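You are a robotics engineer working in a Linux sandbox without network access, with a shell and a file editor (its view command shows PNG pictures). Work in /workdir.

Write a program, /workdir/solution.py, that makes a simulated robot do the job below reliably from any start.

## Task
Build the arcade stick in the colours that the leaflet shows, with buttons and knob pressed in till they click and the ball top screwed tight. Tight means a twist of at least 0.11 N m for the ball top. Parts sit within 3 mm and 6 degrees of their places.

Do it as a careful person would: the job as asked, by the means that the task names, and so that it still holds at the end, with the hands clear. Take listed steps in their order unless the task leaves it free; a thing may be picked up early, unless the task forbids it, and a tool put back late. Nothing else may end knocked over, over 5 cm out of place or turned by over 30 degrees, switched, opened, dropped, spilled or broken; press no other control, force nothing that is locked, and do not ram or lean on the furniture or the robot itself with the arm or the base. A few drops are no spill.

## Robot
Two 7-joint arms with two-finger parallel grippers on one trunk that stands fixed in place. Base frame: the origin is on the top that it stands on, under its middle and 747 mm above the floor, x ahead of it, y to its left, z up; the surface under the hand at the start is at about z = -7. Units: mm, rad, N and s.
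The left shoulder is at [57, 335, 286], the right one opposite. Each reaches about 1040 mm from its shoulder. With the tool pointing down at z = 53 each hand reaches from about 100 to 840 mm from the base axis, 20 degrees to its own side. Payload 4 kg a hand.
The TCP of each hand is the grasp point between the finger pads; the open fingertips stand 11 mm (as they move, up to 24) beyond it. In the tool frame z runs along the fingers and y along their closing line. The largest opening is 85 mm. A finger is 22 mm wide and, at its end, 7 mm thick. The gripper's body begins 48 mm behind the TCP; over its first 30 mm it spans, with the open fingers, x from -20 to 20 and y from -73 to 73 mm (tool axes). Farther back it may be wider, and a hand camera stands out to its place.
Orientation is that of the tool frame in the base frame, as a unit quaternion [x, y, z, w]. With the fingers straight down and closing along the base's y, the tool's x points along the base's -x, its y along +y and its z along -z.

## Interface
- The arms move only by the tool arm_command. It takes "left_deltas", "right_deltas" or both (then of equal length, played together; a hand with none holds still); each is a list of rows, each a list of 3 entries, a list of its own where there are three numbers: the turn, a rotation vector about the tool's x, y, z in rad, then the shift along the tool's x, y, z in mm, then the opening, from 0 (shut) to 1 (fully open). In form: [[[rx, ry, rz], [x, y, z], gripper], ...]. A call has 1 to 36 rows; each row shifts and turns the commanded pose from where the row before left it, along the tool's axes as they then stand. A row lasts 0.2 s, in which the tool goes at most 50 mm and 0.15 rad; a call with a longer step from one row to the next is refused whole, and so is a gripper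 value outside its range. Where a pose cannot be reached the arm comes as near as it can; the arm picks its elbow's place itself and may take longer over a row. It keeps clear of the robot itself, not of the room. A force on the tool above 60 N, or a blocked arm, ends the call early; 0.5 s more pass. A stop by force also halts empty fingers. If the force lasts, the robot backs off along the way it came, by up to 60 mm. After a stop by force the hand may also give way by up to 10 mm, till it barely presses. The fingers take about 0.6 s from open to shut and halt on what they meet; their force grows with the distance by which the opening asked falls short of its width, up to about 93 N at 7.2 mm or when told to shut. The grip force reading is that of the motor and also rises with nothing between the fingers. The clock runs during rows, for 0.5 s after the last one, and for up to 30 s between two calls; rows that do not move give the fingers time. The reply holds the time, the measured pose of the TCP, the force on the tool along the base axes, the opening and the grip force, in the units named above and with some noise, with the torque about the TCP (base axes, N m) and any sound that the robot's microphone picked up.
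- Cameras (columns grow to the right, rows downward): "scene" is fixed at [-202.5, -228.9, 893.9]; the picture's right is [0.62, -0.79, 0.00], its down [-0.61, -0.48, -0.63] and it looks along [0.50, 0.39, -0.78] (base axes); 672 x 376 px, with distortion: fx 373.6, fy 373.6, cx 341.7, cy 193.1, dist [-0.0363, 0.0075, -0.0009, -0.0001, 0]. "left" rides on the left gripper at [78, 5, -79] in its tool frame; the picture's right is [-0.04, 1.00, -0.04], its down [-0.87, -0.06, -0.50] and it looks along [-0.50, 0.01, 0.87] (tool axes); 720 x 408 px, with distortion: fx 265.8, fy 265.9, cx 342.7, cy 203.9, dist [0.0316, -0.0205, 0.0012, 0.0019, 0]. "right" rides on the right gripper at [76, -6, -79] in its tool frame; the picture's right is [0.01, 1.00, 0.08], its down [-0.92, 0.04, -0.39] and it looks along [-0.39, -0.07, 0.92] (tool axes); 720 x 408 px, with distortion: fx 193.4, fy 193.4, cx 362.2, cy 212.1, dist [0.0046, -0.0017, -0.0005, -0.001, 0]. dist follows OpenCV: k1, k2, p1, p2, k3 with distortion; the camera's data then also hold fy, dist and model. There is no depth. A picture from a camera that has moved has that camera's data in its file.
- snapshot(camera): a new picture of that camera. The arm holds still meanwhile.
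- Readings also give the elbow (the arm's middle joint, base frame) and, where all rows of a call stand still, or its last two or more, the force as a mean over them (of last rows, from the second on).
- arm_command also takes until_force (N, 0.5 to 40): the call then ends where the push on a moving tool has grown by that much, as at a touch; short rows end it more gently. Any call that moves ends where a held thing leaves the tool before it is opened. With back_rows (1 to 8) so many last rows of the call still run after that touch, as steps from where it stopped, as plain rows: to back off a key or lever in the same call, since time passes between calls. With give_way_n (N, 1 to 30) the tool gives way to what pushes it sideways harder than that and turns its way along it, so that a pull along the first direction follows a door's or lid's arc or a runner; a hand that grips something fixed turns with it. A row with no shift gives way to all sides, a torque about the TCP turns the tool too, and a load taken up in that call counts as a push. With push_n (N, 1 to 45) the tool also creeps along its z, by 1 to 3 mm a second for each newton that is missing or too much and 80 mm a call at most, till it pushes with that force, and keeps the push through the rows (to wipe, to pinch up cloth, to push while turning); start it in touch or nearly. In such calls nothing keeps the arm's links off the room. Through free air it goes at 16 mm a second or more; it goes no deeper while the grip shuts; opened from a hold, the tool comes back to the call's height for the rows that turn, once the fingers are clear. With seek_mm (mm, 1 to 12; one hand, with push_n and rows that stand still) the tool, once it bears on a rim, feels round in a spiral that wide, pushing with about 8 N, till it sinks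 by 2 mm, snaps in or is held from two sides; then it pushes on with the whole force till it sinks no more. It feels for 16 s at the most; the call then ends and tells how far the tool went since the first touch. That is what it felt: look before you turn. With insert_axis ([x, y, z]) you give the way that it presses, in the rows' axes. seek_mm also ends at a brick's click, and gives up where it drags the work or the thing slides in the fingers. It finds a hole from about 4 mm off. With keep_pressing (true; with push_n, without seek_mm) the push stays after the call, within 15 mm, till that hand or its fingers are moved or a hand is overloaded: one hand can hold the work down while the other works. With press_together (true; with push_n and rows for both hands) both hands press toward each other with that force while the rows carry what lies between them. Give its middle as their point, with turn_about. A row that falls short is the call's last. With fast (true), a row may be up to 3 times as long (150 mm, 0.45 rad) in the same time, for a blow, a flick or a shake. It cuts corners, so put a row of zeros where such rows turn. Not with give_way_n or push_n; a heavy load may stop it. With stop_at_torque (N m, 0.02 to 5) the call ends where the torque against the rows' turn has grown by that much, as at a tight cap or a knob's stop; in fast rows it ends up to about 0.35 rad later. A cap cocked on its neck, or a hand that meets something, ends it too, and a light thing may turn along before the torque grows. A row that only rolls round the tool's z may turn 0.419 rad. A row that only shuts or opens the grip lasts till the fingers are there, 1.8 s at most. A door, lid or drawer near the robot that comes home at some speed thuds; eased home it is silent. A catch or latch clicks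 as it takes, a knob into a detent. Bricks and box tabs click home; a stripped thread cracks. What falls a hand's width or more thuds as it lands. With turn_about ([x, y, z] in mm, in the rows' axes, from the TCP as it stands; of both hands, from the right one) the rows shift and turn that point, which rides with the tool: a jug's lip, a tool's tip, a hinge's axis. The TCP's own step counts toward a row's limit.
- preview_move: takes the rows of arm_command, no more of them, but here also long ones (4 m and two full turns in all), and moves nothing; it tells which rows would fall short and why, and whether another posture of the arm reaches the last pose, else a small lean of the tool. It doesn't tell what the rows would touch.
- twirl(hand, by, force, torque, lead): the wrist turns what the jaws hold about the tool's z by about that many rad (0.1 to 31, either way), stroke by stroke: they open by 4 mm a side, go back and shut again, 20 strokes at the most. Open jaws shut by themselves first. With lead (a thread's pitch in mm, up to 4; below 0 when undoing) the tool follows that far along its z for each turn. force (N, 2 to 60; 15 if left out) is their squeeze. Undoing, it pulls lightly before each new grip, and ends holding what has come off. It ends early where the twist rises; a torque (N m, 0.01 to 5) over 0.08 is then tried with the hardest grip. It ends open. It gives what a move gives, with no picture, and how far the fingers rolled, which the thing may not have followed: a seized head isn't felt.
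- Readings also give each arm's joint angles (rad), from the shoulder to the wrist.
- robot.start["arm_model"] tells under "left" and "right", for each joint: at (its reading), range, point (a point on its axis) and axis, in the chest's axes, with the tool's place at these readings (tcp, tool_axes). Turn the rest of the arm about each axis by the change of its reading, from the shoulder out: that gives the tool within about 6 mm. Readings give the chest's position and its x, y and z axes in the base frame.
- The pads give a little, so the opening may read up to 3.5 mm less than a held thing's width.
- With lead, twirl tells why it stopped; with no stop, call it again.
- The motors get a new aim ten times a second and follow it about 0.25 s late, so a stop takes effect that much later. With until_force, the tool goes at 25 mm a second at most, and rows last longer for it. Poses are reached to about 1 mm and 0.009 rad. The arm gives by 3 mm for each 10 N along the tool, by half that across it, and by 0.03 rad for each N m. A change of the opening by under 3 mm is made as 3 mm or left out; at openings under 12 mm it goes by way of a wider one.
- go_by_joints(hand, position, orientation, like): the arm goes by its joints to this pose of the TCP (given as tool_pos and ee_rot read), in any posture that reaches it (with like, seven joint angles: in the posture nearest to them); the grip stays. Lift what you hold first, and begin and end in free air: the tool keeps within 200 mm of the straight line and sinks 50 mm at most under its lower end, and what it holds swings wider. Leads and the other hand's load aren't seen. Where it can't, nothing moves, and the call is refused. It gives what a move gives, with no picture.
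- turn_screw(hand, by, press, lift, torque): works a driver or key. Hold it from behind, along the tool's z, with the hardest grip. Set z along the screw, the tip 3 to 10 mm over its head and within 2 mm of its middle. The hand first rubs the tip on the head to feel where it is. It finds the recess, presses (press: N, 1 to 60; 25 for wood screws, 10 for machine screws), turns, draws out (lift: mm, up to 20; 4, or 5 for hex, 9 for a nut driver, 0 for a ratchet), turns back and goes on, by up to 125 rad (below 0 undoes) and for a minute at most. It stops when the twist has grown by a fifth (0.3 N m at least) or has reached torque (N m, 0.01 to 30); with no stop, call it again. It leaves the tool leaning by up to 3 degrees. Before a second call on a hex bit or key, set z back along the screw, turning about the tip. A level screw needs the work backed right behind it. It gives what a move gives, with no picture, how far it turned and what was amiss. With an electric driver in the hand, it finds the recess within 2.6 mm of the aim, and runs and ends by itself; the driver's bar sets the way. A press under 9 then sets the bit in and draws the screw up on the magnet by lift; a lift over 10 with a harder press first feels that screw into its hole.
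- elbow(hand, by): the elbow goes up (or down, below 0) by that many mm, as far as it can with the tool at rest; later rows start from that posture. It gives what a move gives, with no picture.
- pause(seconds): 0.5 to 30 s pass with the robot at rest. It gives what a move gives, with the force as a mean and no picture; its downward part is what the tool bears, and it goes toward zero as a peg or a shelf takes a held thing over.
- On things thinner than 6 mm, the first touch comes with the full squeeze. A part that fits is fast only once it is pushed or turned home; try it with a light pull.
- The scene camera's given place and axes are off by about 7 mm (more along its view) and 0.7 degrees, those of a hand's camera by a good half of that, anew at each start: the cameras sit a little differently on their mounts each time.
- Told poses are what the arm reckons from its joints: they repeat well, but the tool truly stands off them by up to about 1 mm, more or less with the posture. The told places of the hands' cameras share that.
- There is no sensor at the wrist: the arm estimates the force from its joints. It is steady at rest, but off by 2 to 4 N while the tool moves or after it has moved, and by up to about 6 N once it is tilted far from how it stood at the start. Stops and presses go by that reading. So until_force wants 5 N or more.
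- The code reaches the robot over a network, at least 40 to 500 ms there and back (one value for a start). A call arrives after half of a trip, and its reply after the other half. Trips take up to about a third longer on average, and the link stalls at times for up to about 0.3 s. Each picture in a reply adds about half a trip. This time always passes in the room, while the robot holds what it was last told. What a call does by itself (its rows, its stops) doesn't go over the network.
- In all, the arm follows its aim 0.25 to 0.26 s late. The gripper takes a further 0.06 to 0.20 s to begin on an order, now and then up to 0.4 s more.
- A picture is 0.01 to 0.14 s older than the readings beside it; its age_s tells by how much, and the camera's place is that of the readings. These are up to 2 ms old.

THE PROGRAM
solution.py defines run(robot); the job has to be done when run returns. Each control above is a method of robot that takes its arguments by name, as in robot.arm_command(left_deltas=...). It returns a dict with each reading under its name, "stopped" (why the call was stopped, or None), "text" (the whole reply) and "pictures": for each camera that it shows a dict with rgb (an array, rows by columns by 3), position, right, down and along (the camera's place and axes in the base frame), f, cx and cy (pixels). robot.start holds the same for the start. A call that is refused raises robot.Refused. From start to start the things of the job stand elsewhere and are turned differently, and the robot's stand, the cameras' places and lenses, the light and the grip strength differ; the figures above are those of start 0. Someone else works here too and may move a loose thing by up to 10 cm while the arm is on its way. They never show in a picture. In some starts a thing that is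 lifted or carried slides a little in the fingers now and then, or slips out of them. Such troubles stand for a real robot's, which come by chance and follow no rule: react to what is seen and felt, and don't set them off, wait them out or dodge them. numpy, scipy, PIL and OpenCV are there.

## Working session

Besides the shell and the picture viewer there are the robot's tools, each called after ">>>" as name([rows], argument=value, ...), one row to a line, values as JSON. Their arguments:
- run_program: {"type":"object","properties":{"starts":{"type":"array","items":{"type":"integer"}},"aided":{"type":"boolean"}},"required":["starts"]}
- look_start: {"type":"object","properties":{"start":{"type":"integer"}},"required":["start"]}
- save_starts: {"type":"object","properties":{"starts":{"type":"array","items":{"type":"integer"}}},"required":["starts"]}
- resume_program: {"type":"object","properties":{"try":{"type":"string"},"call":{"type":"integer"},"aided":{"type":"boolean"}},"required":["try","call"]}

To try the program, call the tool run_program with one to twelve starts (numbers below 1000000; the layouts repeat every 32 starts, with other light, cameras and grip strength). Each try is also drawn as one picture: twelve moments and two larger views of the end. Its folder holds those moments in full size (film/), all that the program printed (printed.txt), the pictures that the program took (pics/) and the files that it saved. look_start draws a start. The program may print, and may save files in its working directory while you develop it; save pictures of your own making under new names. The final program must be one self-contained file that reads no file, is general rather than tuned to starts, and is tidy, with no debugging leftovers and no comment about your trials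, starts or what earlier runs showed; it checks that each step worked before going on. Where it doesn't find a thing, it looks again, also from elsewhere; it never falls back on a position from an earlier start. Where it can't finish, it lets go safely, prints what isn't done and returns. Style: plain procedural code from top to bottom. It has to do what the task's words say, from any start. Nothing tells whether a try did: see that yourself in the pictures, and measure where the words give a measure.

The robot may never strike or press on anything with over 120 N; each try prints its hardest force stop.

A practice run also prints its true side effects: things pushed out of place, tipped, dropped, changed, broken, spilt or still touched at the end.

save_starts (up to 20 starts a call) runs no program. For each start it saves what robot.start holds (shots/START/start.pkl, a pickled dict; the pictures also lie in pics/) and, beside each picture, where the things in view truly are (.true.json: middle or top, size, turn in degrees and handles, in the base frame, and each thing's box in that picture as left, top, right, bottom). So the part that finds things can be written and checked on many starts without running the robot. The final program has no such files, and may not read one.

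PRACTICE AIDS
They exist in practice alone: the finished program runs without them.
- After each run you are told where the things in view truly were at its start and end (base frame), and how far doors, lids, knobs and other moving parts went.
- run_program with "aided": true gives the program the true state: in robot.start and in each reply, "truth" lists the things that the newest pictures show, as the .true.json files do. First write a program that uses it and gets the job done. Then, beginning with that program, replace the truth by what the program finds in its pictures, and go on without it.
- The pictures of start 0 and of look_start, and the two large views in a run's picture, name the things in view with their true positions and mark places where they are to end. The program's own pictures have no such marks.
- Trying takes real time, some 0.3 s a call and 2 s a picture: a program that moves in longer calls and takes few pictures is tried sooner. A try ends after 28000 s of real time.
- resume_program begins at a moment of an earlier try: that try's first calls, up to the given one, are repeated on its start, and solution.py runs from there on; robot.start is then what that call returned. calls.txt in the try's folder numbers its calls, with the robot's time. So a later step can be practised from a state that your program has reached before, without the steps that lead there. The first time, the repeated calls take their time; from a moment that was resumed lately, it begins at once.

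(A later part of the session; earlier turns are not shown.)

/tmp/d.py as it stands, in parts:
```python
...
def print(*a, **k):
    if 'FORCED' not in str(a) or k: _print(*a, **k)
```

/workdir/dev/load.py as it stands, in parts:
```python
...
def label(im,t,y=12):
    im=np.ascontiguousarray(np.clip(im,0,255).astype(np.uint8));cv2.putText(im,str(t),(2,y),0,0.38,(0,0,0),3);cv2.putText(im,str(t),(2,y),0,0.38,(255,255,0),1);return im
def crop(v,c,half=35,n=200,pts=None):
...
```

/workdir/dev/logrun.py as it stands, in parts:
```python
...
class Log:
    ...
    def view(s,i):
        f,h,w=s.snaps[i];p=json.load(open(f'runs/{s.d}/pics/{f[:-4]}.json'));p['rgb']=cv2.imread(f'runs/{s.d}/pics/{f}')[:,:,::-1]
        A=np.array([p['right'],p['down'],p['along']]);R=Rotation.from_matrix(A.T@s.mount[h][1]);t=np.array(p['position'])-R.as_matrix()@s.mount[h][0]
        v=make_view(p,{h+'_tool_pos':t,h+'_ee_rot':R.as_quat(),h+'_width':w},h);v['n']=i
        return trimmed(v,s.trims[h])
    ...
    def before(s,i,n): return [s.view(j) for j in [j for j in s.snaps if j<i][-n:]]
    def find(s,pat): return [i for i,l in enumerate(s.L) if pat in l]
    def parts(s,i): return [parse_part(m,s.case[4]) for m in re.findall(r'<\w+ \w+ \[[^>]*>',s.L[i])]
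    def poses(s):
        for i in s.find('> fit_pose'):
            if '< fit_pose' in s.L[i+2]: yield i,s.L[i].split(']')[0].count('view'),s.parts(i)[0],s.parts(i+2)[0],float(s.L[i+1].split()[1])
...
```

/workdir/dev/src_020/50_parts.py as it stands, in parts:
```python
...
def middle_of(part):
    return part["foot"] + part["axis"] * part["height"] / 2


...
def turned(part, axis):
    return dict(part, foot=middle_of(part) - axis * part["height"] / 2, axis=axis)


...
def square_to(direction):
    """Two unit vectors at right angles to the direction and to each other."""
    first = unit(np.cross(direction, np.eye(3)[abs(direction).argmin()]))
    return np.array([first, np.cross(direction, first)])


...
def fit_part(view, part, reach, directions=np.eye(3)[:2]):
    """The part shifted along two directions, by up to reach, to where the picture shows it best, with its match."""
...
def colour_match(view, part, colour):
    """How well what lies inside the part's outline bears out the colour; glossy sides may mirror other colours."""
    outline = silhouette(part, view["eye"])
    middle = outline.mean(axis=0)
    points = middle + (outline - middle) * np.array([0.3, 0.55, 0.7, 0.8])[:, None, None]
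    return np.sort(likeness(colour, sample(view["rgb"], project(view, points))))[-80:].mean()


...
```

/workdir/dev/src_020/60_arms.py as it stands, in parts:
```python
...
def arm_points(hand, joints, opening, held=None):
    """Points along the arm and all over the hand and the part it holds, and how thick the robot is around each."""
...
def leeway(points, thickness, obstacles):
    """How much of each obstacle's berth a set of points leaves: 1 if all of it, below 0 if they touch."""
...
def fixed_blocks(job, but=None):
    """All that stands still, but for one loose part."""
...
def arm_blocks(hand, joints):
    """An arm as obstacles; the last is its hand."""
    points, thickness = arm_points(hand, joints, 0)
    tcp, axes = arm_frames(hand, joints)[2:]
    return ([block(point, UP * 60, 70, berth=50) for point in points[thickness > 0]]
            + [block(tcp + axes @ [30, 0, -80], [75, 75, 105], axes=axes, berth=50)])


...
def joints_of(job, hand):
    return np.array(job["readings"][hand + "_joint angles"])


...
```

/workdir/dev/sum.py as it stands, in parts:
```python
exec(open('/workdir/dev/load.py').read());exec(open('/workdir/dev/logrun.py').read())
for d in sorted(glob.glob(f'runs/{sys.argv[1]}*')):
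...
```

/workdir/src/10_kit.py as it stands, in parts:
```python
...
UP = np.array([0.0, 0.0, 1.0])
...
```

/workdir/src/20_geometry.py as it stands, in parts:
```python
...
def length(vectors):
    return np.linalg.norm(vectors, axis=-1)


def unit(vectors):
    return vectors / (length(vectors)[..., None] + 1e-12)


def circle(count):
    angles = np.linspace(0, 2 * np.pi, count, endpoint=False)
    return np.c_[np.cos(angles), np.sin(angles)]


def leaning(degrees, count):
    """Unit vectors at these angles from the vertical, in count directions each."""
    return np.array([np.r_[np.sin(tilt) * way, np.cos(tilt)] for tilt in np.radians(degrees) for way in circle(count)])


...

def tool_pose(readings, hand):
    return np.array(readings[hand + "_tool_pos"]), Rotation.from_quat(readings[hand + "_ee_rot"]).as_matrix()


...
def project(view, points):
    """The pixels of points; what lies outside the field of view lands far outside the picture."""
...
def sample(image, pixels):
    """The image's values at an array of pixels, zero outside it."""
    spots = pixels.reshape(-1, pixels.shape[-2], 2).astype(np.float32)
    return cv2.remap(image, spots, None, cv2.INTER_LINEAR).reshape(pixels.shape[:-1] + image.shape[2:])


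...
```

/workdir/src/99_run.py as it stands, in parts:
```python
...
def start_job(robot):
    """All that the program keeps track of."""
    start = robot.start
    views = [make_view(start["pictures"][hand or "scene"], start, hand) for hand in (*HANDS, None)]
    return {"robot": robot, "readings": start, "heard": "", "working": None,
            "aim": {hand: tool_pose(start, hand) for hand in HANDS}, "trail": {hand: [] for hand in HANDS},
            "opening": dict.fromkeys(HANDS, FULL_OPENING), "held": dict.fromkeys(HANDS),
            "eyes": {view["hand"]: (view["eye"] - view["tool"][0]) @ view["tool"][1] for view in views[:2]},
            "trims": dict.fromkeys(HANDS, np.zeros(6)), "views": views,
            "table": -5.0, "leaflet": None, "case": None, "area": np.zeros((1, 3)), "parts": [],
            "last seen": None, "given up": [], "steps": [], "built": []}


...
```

View /workdir/dev/a.png

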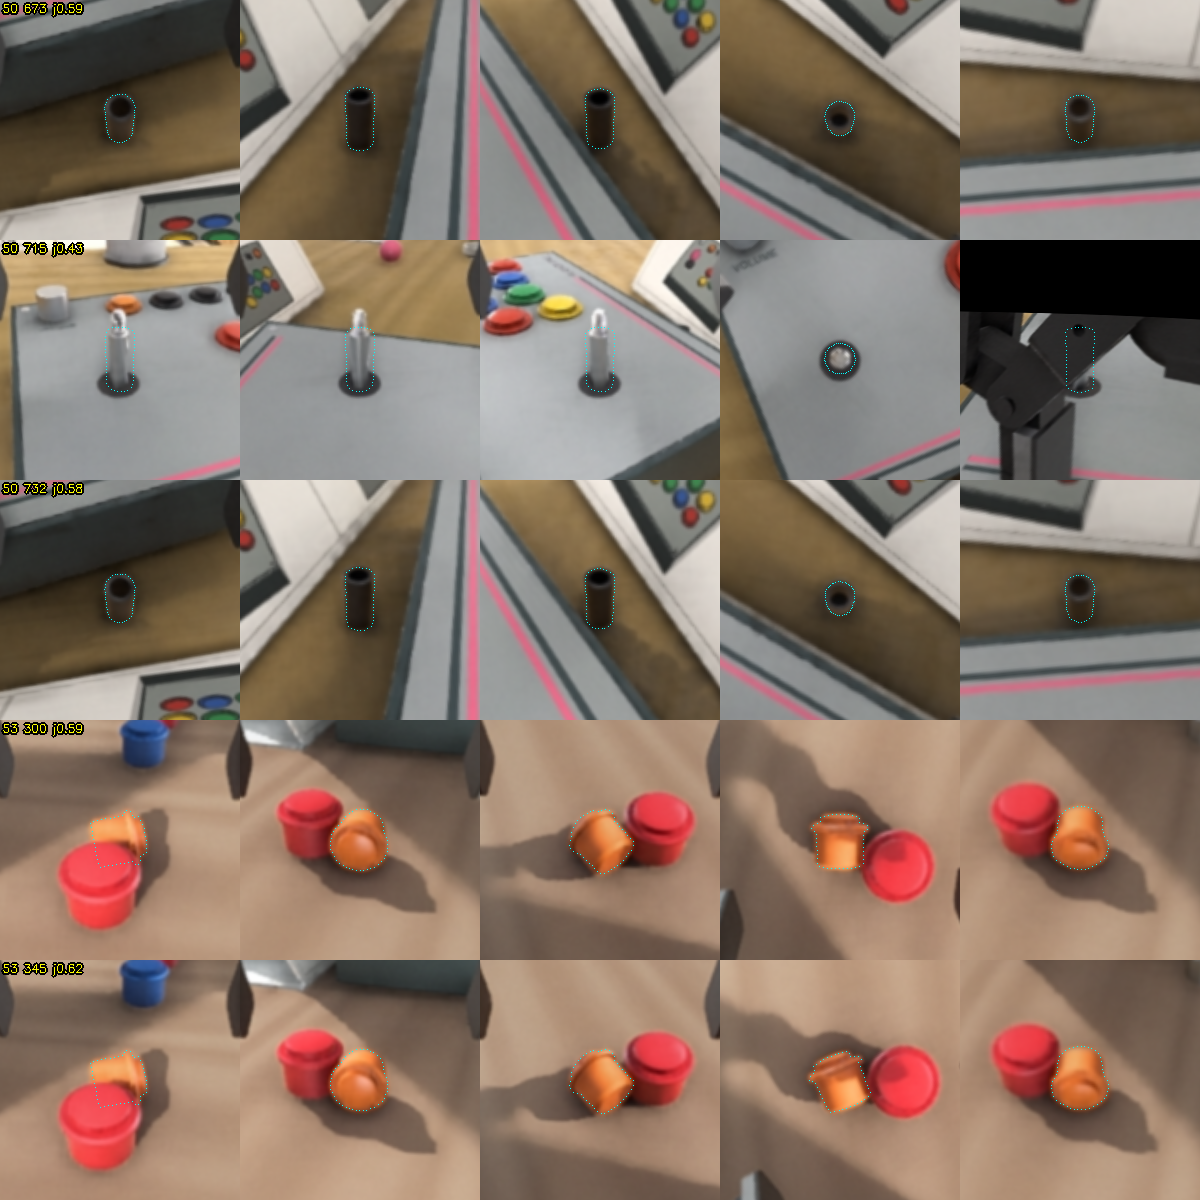

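```bash
cd /workdir && sed -n 56,125p src/50_parts.py; sed -n 140,174p src/20_geometry.py; cat > /tmp/v.py <<'E'
exec(open('dev/load.py').read()); exec(open('dev/logrun.py').read())
g=Log('024_start53'); i=g.find('> pick {hand=left cost=0.13')[0]
for k in (262,i):
    job=g.job(k); print([(p['colour'],p['shape'],p['foot'].round(),round(p['match'],2)) for p in job['parts'] if length(p['foot'][:2]-[390,400])<60])
g=Log('024_start50')
for i in g.find('> pick')[-4:]:
    p=g.parts(i)[0]; v=g.view(i+1); f=fit_part(v,p,7); print(i,f['match'],f['foot']-p['foot'],colour_match(v,p,'black'))
for i,n,sus,fit,j in list(g.poses())[:2]:
    V=g.before(i,n); print(i,j,[(round(colour_match(v,fit,'black'),2)) for v in V])
i=g.find('!! park')[0]; job=g.job(i); job['readings']=g.calls[639][2]; h='right'
obst=fixed_blocks(job)+arm_blocks('left',joints_of(job,'left'))
Q=[np.array(g.calls[n][2]['right_joint angles']) for n in (639,638,637,636)]
for a,b in zip(Q,Q[1:]):
    r=leeway(*arm_points(h,np.linspace(a,b,60),85),obst); print(a.round(2),r.min().round(2),r.min(axis=0).argmin(),r.min(axis=1).argmin())
E
python3 /tmp/v.py
```

```text
def edge_support(view, pixels):
    """For outlines in a picture: how well the edges under them run along them (-1 to 1), and how strong they are."""
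    x, y = np.moveaxis(outward_normals(pixels), -1, 0)
    xx, xy, yy = np.moveaxis(sample(view["slopes"], pixels), -1, 0)
    seen = in_sight(view, pixels)
    agreement = seen * ((xx - yy) * (x * x - y * y) + 4 * xy * x * y) / (xx + yy + 25)
    counted = np.maximum(seen.sum(axis=-1), 0.6 * seen.shape[-1])
    return agreement.sum(axis=-1) / counted, (np.maximum(agreement, 0) * (xx + yy) ** 0.25).sum(axis=-1) / counted


def fit_part(view, part, reach, directions=np.eye(3)[:2]):
    """The part shifted along two directions, by up to reach, to where the picture shows it best, with its match."""
    for span in (reach, reach / 5):
        shifts = grid(*[np.linspace(-span, span, 15)] * 2).reshape(-1, 2) @ directions
        match, strength = edge_support(view, project(view, silhouette(part, view["eye"]) + shifts[:, None]))
        part = moved(part, shifts[strength.argmax()])
    colours = {colour: colour_match(view, part, colour) for colour in COLOURS[part["shape"]]}
    colour = part["colour"] or max(colours, key=colours.get)
    return dict(part, colour=colour, match=match[strength.argmax()] * colours[colour])


def likeness(colour, rgb):
    """How much each of an array of RGB values looks like the named colour, from 0 to 1."""
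    hue, saturation, value = cv2.cvtColor(np.float32(rgb).reshape(1, -1, 3), cv2.COLOR_RGB2HSV)[0].T
    if colour == "black":
        return np.interp(value, (100, 170), (1, 0)) * np.interp(saturation * value, (35, 75), (1, 0))
    if colour == "grey":
        return np.interp(value, (60, 110), (0, 1)) * np.interp(saturation, (0.2, 0.4), (1, 0))
    off_hue = abs((hue - HUES[colour] + 180) % 360 - 180)
    return np.interp(off_hue, (5, 15, 32), (1, 0.85, 0)) * np.interp(saturation, (0.2, 0.4), (0, 1))


def colour_match(view, part, colour):
    """How well what lies inside the part's outline bears out the colour; glossy sides may mirror other colours."""
    outline = silhouette(part, view["eye"])
    middle = outline.mean(axis=0)
    points = middle + (outline - middle) * np.array([0.3, 0.55, 0.7, 0.8])[:, None, None]
    return np.sort(likeness(colour, sample(view["rgb"], project(view, points))))[-80:].mean()


def blobs(view, height, colour=None):
    """Places on a level plane where something small stands out from all around it, in any way or by one colour."""
    plane = level_grid(view, height, 2.5)
    pixels = project(view, plane)
    rgb = sample(view["rgb"], pixels)
    tones = np.log(rgb + 25) if colour is None else likeness(colour, rgb).reshape(rgb.shape[:2] + (1,)) * np.ones(3)
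    tones = cv2.GaussianBlur(tones - 0.6 * tones.mean(axis=-1, keepdims=True), (0, 0), 2.2)
    contrasts = [length(tones - np.roll(tones, step, axis=(0, 1))) for step in (circle(12) * 11).round().astype(int)]
    response = cv2.GaussianBlur(np.sort(contrasts, axis=0)[:4].mean(axis=0), (0, 0), 2.5)
    response *= in_sight(view, pixels) & (unit(view["eye"] - plane)[..., Z] > 0.6)
    return plane[peaks(response, 11, 0.035, 120)]


def overlap(first, second):
    return length((middle_of(first) - middle_of(second))[:2]) < first["radius"] + second["radius"]


def match_of(part):
    return part["match"]


def distinct(parts):
    """Of parts that overlap, only the one that matches best."""
    kept = []
    for part in sorted(parts, key=match_of, reverse=True):
        if not any(overlap(part, better) for better in kept):
            kept.append(part)
    return kept



def level_grid(view, height, step):
    """Points of a level plane around what the view looks at."""
    middle = view["eye"] + view["axes"][2] * 250
    offsets = np.arange(-520, 520, step)
    return grid(middle[0] + offsets, middle[1] + offsets, [height])[:, :, 0]


def peaks(response, size, floor, count):
    """The indices of the highest local maxima."""
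    spots = np.argwhere((response == cv2.dilate(response, np.ones((size, size), np.uint8))) & (response > floor))
    return tuple(spots[np.argsort(-response[tuple(spots.T)])[:count]].T)


def outward_normals(pixels):
    """The normals of closed outlines, whose points run along the last axis but one."""
    along = np.roll(pixels, 1, axis=-2) - np.roll(pixels, -1, axis=-2)
    normals = unit(along[..., ::-1] * [1, -1])
    away = pixels - pixels.mean(axis=-2, keepdims=True)
    return normals * np.sign((normals * away).sum(axis=(-1, -2), keepdims=True))


def nearest_edges(image, pixels, normals, reach):
    """The offset and strength of the best edge along each normal; in a grey image it has to brighten outward."""
    steps = np.arange(-reach - 1.5, reach + 1.51, 0.25)
    values = sample(image, pixels[:, None] + steps[:, None] * normals[:, None])
    rise = values[:, 4:] - values[:, :-4]
    rise = length(rise) if rise.ndim == 3 else rise
    steps = steps[2:-2]
    best = (rise * np.exp(-0.5 * (steps / (reach + 1)) ** 2)).argmax(axis=1)
    strength = rise[np.arange(len(best)), best]
    weight = np.maximum(rise - 0.7 * strength[:, None], 1e-9) * (abs(steps - steps[best, None]) < 1.3)
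    return (weight * steps).sum(axis=1) / weight.sum(axis=1), strength


[('red', 'large', array([407., 400.,  -1.]), np.float64(0.83)), ('pink', 'ball', array([407., 398.,  -1.]), np.float64(0.41))]
[('red', 'large', array([408., 401.,  -1.]), np.float64(0.64)), ('red', 'large', array([371., 405.,  -1.]), np.float64(0.37)), ('orange', 'small', array([375., 406.,  -1.]), np.float64(0.58)), ('pink', 'ball', array([406., 399.,  -1.]), np.float64(0.41))]
621 0.40031008864493106 [-1.8 -1.2  0. ] 1.0
680 0.3956531760397805 [-0.2 -1.4  0. ] 1.0
739 0.3602762288588515 [ 0.6 -1.4  0. ] 1.0
784 0.41001461312189846 [-0.8 -1.6  0. ] 1.0
656 0.44 [np.float64(0.93), np.float64(0.92), np.float64(0.85), np.float64(1.0)]
673 0.59 [np.float64(1.0), np.float64(1.0), np.float64(1.0), np.float64(1.0)]
[ 2.57  1.42  0.97  1.07 -0.34  1.75 -2.26] -0.24 2 38
[ 2.46 -0.45 -0.04  1.9  -0.01  1.69  0.06] 1.0 0 0
[ 1.27 -0.45 -0.    1.9  -0.    1.69  0.02] 1.0 0 0
```

```bash
cd /workdir && cat > /tmp/v.py <<'E'
exec(open('dev/load.py').read()); exec(open('dev/logrun.py').read())
def ta(a): return 't%3d az%4d'%(np.degrees(np.arccos(np.clip(a[2],-1,1))),np.degrees(np.arctan2(a[1],a[0])))
for d in ('024_start42','024_start40','024_start56','024_start51','024_start54'):
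    g=Log(d)
    for i,n,sus,fit,j in g.poses():
        if fit['shape']=='ball':
            k=[x for x in g.find('> search') if x<i][-1]; last=g.job(k)['last seen']
            print(d[-2:],i,'put',middle_of(last).round(),ta(last['axis']),'found',(middle_of(fit)-middle_of(last)).round(),ta(fit['axis']))
E
python3 /tmp/v.py; sed -n '1013,1200p' runs/024_start42/log.txt | grep -A14 "> pick" | grep -v "snap\|follow_case\|suspects\|take_stock\|close_views\|back_off" | cut -c1-190 | head -48
```

```text
42 1260 put [ 494. -387.   95.] t 90 az   0 found [-20. -72. -85.] t135 az  72
42 1311 put [141. 140.  11.] t 54 az-179 found [-5. -3. -1.] t119 az  24
42 1361 put [261. 140.  11.] t 40 az 164 found [ 5.  4. -1.] t147 az -69
42 1410 put [121. 140.  11.] t 66 az-179 found [ 3. -2. -1.] t123 az  29
42 1460 put [260. 140.  11.] t 43 az 165 found [ 1.  2. -0.] t132 az -54
42 1509 put [120. 139.  11.] t 51 az 149 found [-4.  6. -1.] t123 az  29
42 1559 put [260. 140.  10.] t 43 az 164 found [1. 1. 1.] t111 az -72
42 1605 put [256. 154. 110.] t 90 az   0 found [   4.  -13. -100.] t111 az -72
42 1654 put [341. 280.  12.] t 30 az  73 found [-2. -5. -3.] t  0 az   0
40 802 put [ 526. -159.   94.] t 90 az   0 found [-356. -245.  -82.] t132 az 162
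40 853 put [ 100. -141.   12.] t104 az-160 found [-3. -2.  1.] t105 az-162
40 904 put [400. 299.  14.] t 25 az  75 found [10. 11. -2.] t 72 az  72
40 960 put [ 300. -320.   12.] t  0 az -26 found [-3. -4. -1.] t  0 az   0
56 789 put [456. -55. 100.] t 90 az   0 found [-106.  -58.  -34.] t108 az-177
56 838 put [440. 240.  15.] t 28 az  58 found [39. 36. -1.] t135 az 158
56 892 put [141. 140.  14.] t 55 az 172 found [-6.  1. -1.] t  0 az   0
56 973 put [321. 160.  13.] t124 az 149 found [ 3.  2. -1.] t  0 az   0
51 971 put [222. 181.  89.] t 90 az   0 found [ 80.   4. -34.] t102 az-141
51 1033 put [260. 380.   8.] t 21 az 134 found [ 6. -2. -2.] t  0 az   0
54 1008 put [ 471. -135.   94.] t 90 az   0 found [  33. -202.  -83.] t 69 az  54
54 1058 put [140. 140.  12.] t 13 az 165 found [ 3. -1. -2.] t  0 az   0
    > pick {hand=left cost=1.55 pitch=0.42 heading=5.04 part=<black washer [ 261.38 -261.32  -8.33] 0.85> width=37.72 shallow=3.50 sighted=True}
      #652 arm_c l  [262.8, -261.5, 48.7] F [0.2, 0.3, -0.1] w 49.7 T -0.11 t 1517.4  
      #653 arm_c l {until_force=8} [261.5, -260.7, 15.3] F [-1.3, -0.3, 1.6] w 49.7 T -0.13 t 1519.4  
      #654 arm_c l  [261.6, -261.1, 17.2] F [-0.7, -1.7, 2.8] w 36.4 T -0.1 t 1520.6  
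      #655 arm_c l  [261.5, -260.5, 114.8] F [0.0, -0.8, -0.5] w 36.4 T -0.23 t 1522.2  
    > put_in left {place=washer colour=black shape=washer} 0.42
      #656 go_by l  [255.6, -256.9, 116.6] F [-0.6, -0.5, -0.2] w 29.2 T -0.11 t 1523.7 thud stopped (left hand): the held thing left the tool
      !! put_in Setback('the left arm stopped on its way: stopped (left hand): the held thing left the tool; the commanded pose is now the measured one')
    !! bring Setback('the left arm stopped on its way: stopped (left hand): the held thing left the tool; the commanded pose is now the measured one')
    #657 arm_c l  [256.9, -256.4, 115.8] F [-0.3, -0.7, -0.5] w 41.0 T -0.01 t 1524.7  
    #658 arm_c l  [256.0, -256.2, 161.2] F [-0.7, 0.2, -0.6] w 41.0 T -0.07 t 1525.9  
    #659 arm_c l  [255.5, -256.5, 161.5] F [-0.8, 0.1, -0.5] w 85.3 T -0.1 t 1527.1  
  #660 go_by l  [196.7, -140.2, 125.4] F [-0.5, -0.7, 0.3] w 85.3 T -0.09 t 1529.1  
--
    > pick {hand=left cost=1.54 pitch=0.42 heading=5.04 part=<black washer [ 248.71 -315.87  -8.33] 0.87> width=37.72 shallow=3.50 sighted=True}
      #684 arm_c l  [249.4, -316.2, 49.1] F [-0.5, 0.0, 0.1] w 50.4 T 0.03 t 1595.9  
      #685 arm_c l {until_force=8} [247.9, -316.5, 15.0] F [0.8, 0.3, 2.4] w 50.4 T 0.05 t 1597.8  
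      #686 arm_c l  [248.3, -317.0, 17.2] F [0.6, -0.3, 4.7] w 36.7 T -0.08 t 1598.9  
      #687 arm_c l  [247.3, -315.8, 49.4] F [-0.5, -1.0, -1.3] w 31.7 T -0.06 t 1599.8  stopped in row 2 (left hand): the held thing left the tool
      !! pick Setback('the part did not come up')
    !! bring Setback('the part did not come up')
    #688 arm_c l  [247.4, -316.0, 49.4] F [-0.2, -1.0, -1.1] w 43.6 T -0.09 t 1601.0  
    #689 arm_c l  [247.4, -315.3, 162.1] F [-1.2, -0.6, -0.7] w 43.6 T -0.17 t 1602.8  
    #690 arm_c l  [247.5, -315.8, 161.9] F [-1.5, -0.4, -0.1] w 85.0 T -0.08 t 1604.0  
  #691 go_by l  [196.2, -139.2, 125.6] F [-0.6, -0.1, 0.1] w 85.0 T -0.01 t 1605.8  
--
    > pick {hand=left cost=1.56 pitch=0.42 heading=5.04 part=<black washer [ 260.97 -312.17  -8.33] 0.88> width=37.72 shallow=3.50 sighted=True}
      #716 arm_c l  [261.2, -312.5, 49.2] F [-0.3, -0.9, -0.2] w 50.0 T -0.07 t 1673.8  
      #717 arm_c l {until_force=8} [261.1, -311.6, 15.4] F [-0.2, 0.5, 2.4] w 50.0 T -0.01 t 1675.8  
      #718 arm_c l  [261.8, -312.0, 17.2] F [0.3, 0.1, 4.6] w 36.4 T -0.06 t 1677.0  
      #719 arm_c l  [260.4, -311.4, 115.1] F [0.1, -0.9, -1.0] w 36.4 T -0.06 t 1678.6  
    > put_in left {place=washer colour=black shape=washer} 0.42
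      #720 go_by l  [204.1, -223.7, 145.8] F [0.1, -0.7, -1.1] w 36.4 T 0.12 t 1682.3  
      #721 go_by l  [192.6, -141.1, 113.1] F [1.6, 1.0, 0.2] w 36.4 T -0.05 t 1686.2  
      > insert left {place=washer colour=black shape=washer}
        #723 arm_c l {until_force=8} [196.8, -140.7, 113.5] F [0.8, 1.5, 0.1] w 36.4 T -0.11 t 1687.2  
        #724 arm_c l {until_force=7} [196.9, -140.7, 96.0] F [1.5, 1.0, 1.0] w 36.4 T 0.15 t 1691.8  stopped in row 19 (left hand): TOUCH
```

```bash
cd /workdir && cat > /tmp/v.py <<'E'
exec(open('dev/load.py').read()); exec(open('dev/logrun.py').read())
import glob
rows=[];data=pickle.load(open('/tmp/balls.pkl','rb')); data=[x for x in data if not x[0].startswith('024')]
def small(v,c):
    u=project(v,c[None])[0].round().astype(int); x,y=np.maximum(u-70,0); w={k:(a[y:y+140,x:x+140].copy() if k in('rgb','pale','slopes','clear') else a) for k,a in v.items()}; w['middle']=v['middle']-[x,y]; return w
data=[(d,i,[small(v,middle_of(f)) if v['rgb'].shape[0]>200 else v for v in V],f) for d,i,V,f in data]
for d in sorted(glob.glob('runs/024*')):
    d=d[5:]; g=Log(d)
    for i,n,sus,fit,j in g.poses():
        if fit['shape']=='ball':
            V=g.before(i,n); data.append((d,i,[small(v,middle_of(fit)) for v in V],fit))
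            if d[-2:] in('42','56'):
                ring=fit['foot']+5*circle(16)@square_to(fit['axis'])
                rows.append(label(np.hstack([crop(v,middle_of(fit),26,150,ring) for v in V]+[np.zeros((150,150,3),np.uint8)]*(4-n)),f'{d[-2:]} {i} t{np.degrees(np.arccos(fit["axis"][2])):.0f}'))
pickle.dump(data,open('/tmp/balls.pkl','wb'))
while len(rows)%2: rows.append(rows[0]*0)
cv2.imwrite('dev/a.png',np.hstack([np.vstack(rows[:len(rows)//2]),np.vstack(rows[len(rows)//2:])])[:,:,::-1])
E
python3 /tmp/v.py
```

```text
(no output)
```

View /workdir/dev/a.png

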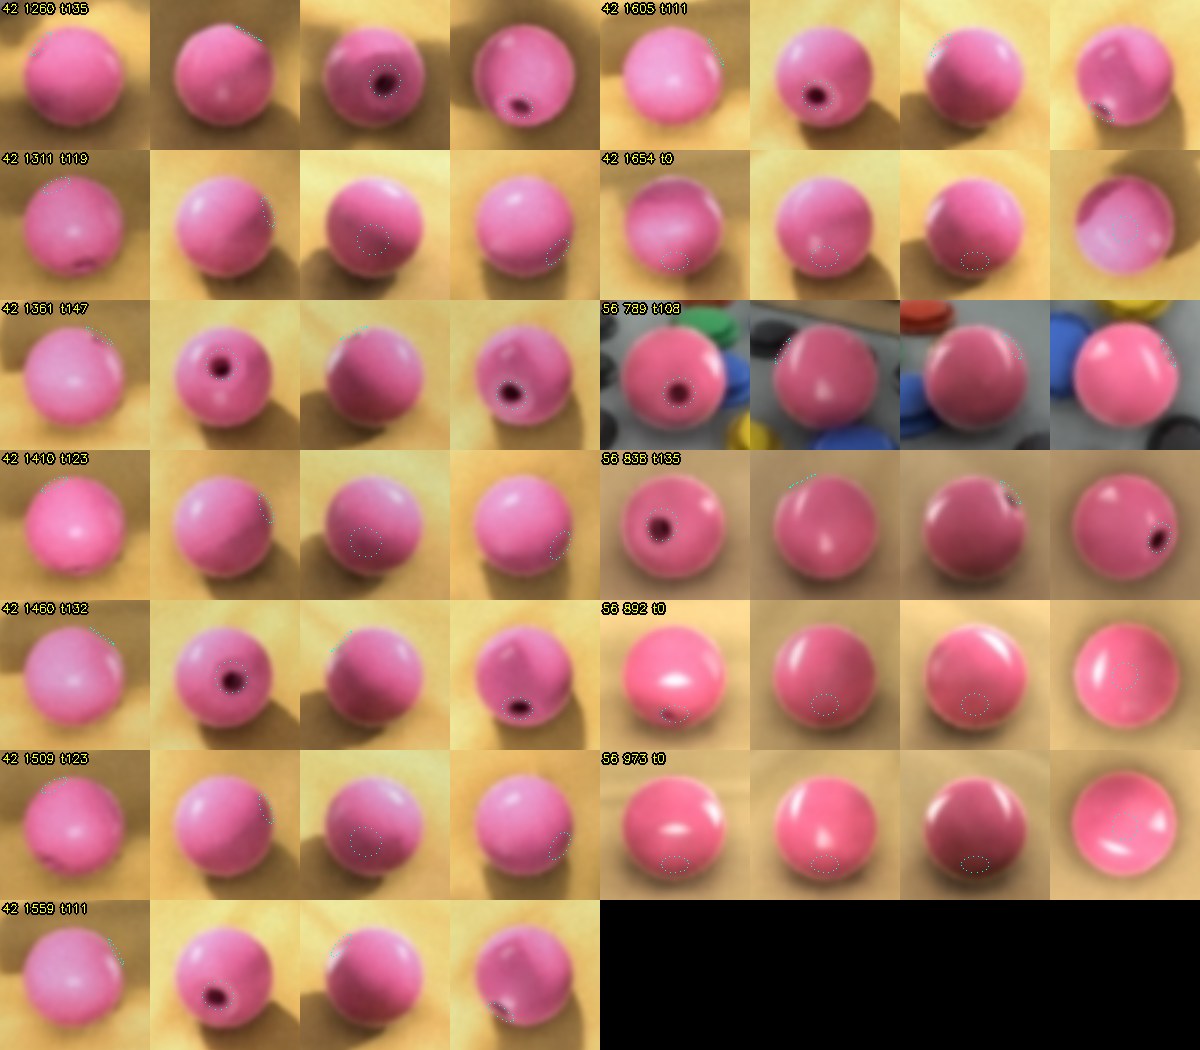

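```bash
cd /workdir && cat > /tmp/v.py <<'E'
exec(open('dev/load.py').read())
data=pickle.load(open('/tmp/balls.pkl','rb'))
axes=leaning(np.arange(45,181,3),120)
def det(V,fit,k,eps,chan):
    part=turned(fit,UP); feet=middle_of(part)-axes*part['height']/2; tot=0; W=eps
    for v in V:
        shade=chan(v['rgb'])+1; n=int(k*v['focal'][0]/length(v['eye']-middle_of(part)))|1
        spots=1-shade/cv2.morphologyEx(shade,cv2.MORPH_CLOSE,np.ones((n,n)))
        f=np.maximum(-(axes*unit(v['eye']-feet)).sum(-1),0)
        tot=tot+f*sample(spots,project(v,feet)); W=W+f
    e=tot/W; a=axes[e.argmax()]
    return 't%3d %4d %.2f'%(np.degrees(np.arccos(a[2])),np.degrees(np.arctan2(a[1],a[0])),e.max())
for d,i,V,fit in data:
    r=[det(V,fit,k,eps,ch) for k,eps,ch in ((8,.1,lambda x:x.mean(-1)),(6,.1,lambda x:x.mean(-1)),(8,.1,lambda x:x.max(-1)),(6,.1,lambda x:x.max(-1)))]
    if float(r[0][-4:])<0.5: print(d[1:3],d[-2:],'%4d'%i,'t%3d'%np.degrees(np.arccos(fit['axis'][2])),' | '.join(r))
E
python3 /tmp/v.py
```

```text
16 t5 5398 t 64 t 66   69 0.21 | t 66   69 0.21 | t 66   69 0.11 | t 66   69 0.11
16 t5 5454 t111 t114  -18 0.47 | t114  -18 0.45 | t114  -18 0.40 | t114  -18 0.38
16 t5 5553 t  0 t 87   69 0.12 | t 66  158 0.11 | t 84   50 0.07 | t 66  158 0.07
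16 t5 5634 t  0 t 59   74 0.14 | t 72   96 0.11 | t 57   74 0.11 | t 69   90 0.07
20 40 1541 t 19 t 81   99 0.18 | t 81   99 0.16 | t 72   99 0.13 | t 84  101 0.10
20 40 1591 t  3 t 63  -96 0.22 | t 63  -96 0.19 | t 63  -96 0.23 | t 59  -99 0.17
20 40 1722 t 11 t 75 -150 0.44 | t 75 -150 0.37 | t 75 -150 0.32 | t 75 -150 0.25
20 40 1802 t 37 t 75 -156 0.45 | t 75 -156 0.38 | t 75 -156 0.35 | t 75 -156 0.30
20 40 2056 t 29 t 78 -147 0.48 | t 78 -147 0.43 | t 78 -147 0.38 | t 78 -147 0.33
20 40 2105 t  1 t 57   41 0.18 | t 57   41 0.15 | t 81  101 0.14 | t 81  105 0.11
20 43 1548 t  0 t 57   65 0.18 | t 63   38 0.15 | t 59  174 0.13 | t 66   45 0.06
24 40  904 t 72 t 72   72 0.44 | t 72   72 0.39 | t 72   72 0.32 | t 72   72 0.27
24 40  960 t  0 t 66   74 0.18 | t 66   72 0.18 | t 84  131 0.11 | t 81  135 0.10
24 42 1311 t119 t 87   72 0.22 | t 75 -177 0.19 | t 90   69 0.17 | t 75 -177 0.14
24 42 1410 t123 t 93   59 0.22 | t 93   59 0.18 | t 93   59 0.17 | t 90   63 0.13
24 42 1509 t123 t 93   74 0.18 | t 90   81 0.13 | t 90   74 0.13 | t 90   74 0.10
24 42 1654 t  0 t 72   78 0.21 | t 69   83 0.18 | t 69   83 0.15 | t 69   78 0.12
24 45  995 t  0 t 59 -177 0.20 | t 57 -177 0.14 | t 57 -177 0.11 | t 57 -177 0.06
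24 46  733 t  0 t 81   83 0.15 | t 81   83 0.14 | t 90   -6 0.06 | t 90   -6 0.05
24 48  718 t  0 t 90   41 0.09 | t 93   39 0.08 | t 99   39 0.06 | t 96   39 0.04
24 51  971 t102 t102 -141 0.41 | t102 -141 0.37 | t 99 -141 0.36 | t102 -141 0.32
24 51 1033 t  0 t 99   87 0.18 | t105   56 0.12 | t 99   87 0.12 | t102   74 0.07
24 54 1058 t  0 t 78   50 0.17 | t 78   63 0.13 | t 78   50 0.12 | t 78   50 0.07
24 56  892 t  0 t 72  171 0.22 | t 72  171 0.21 | t 72  171 0.17 | t 72  171 0.16
24 56  973 t  0 t 63   78 0.19 | t 63   78 0.18 | t 57   74 0.12 | t 54   78 0.08
```

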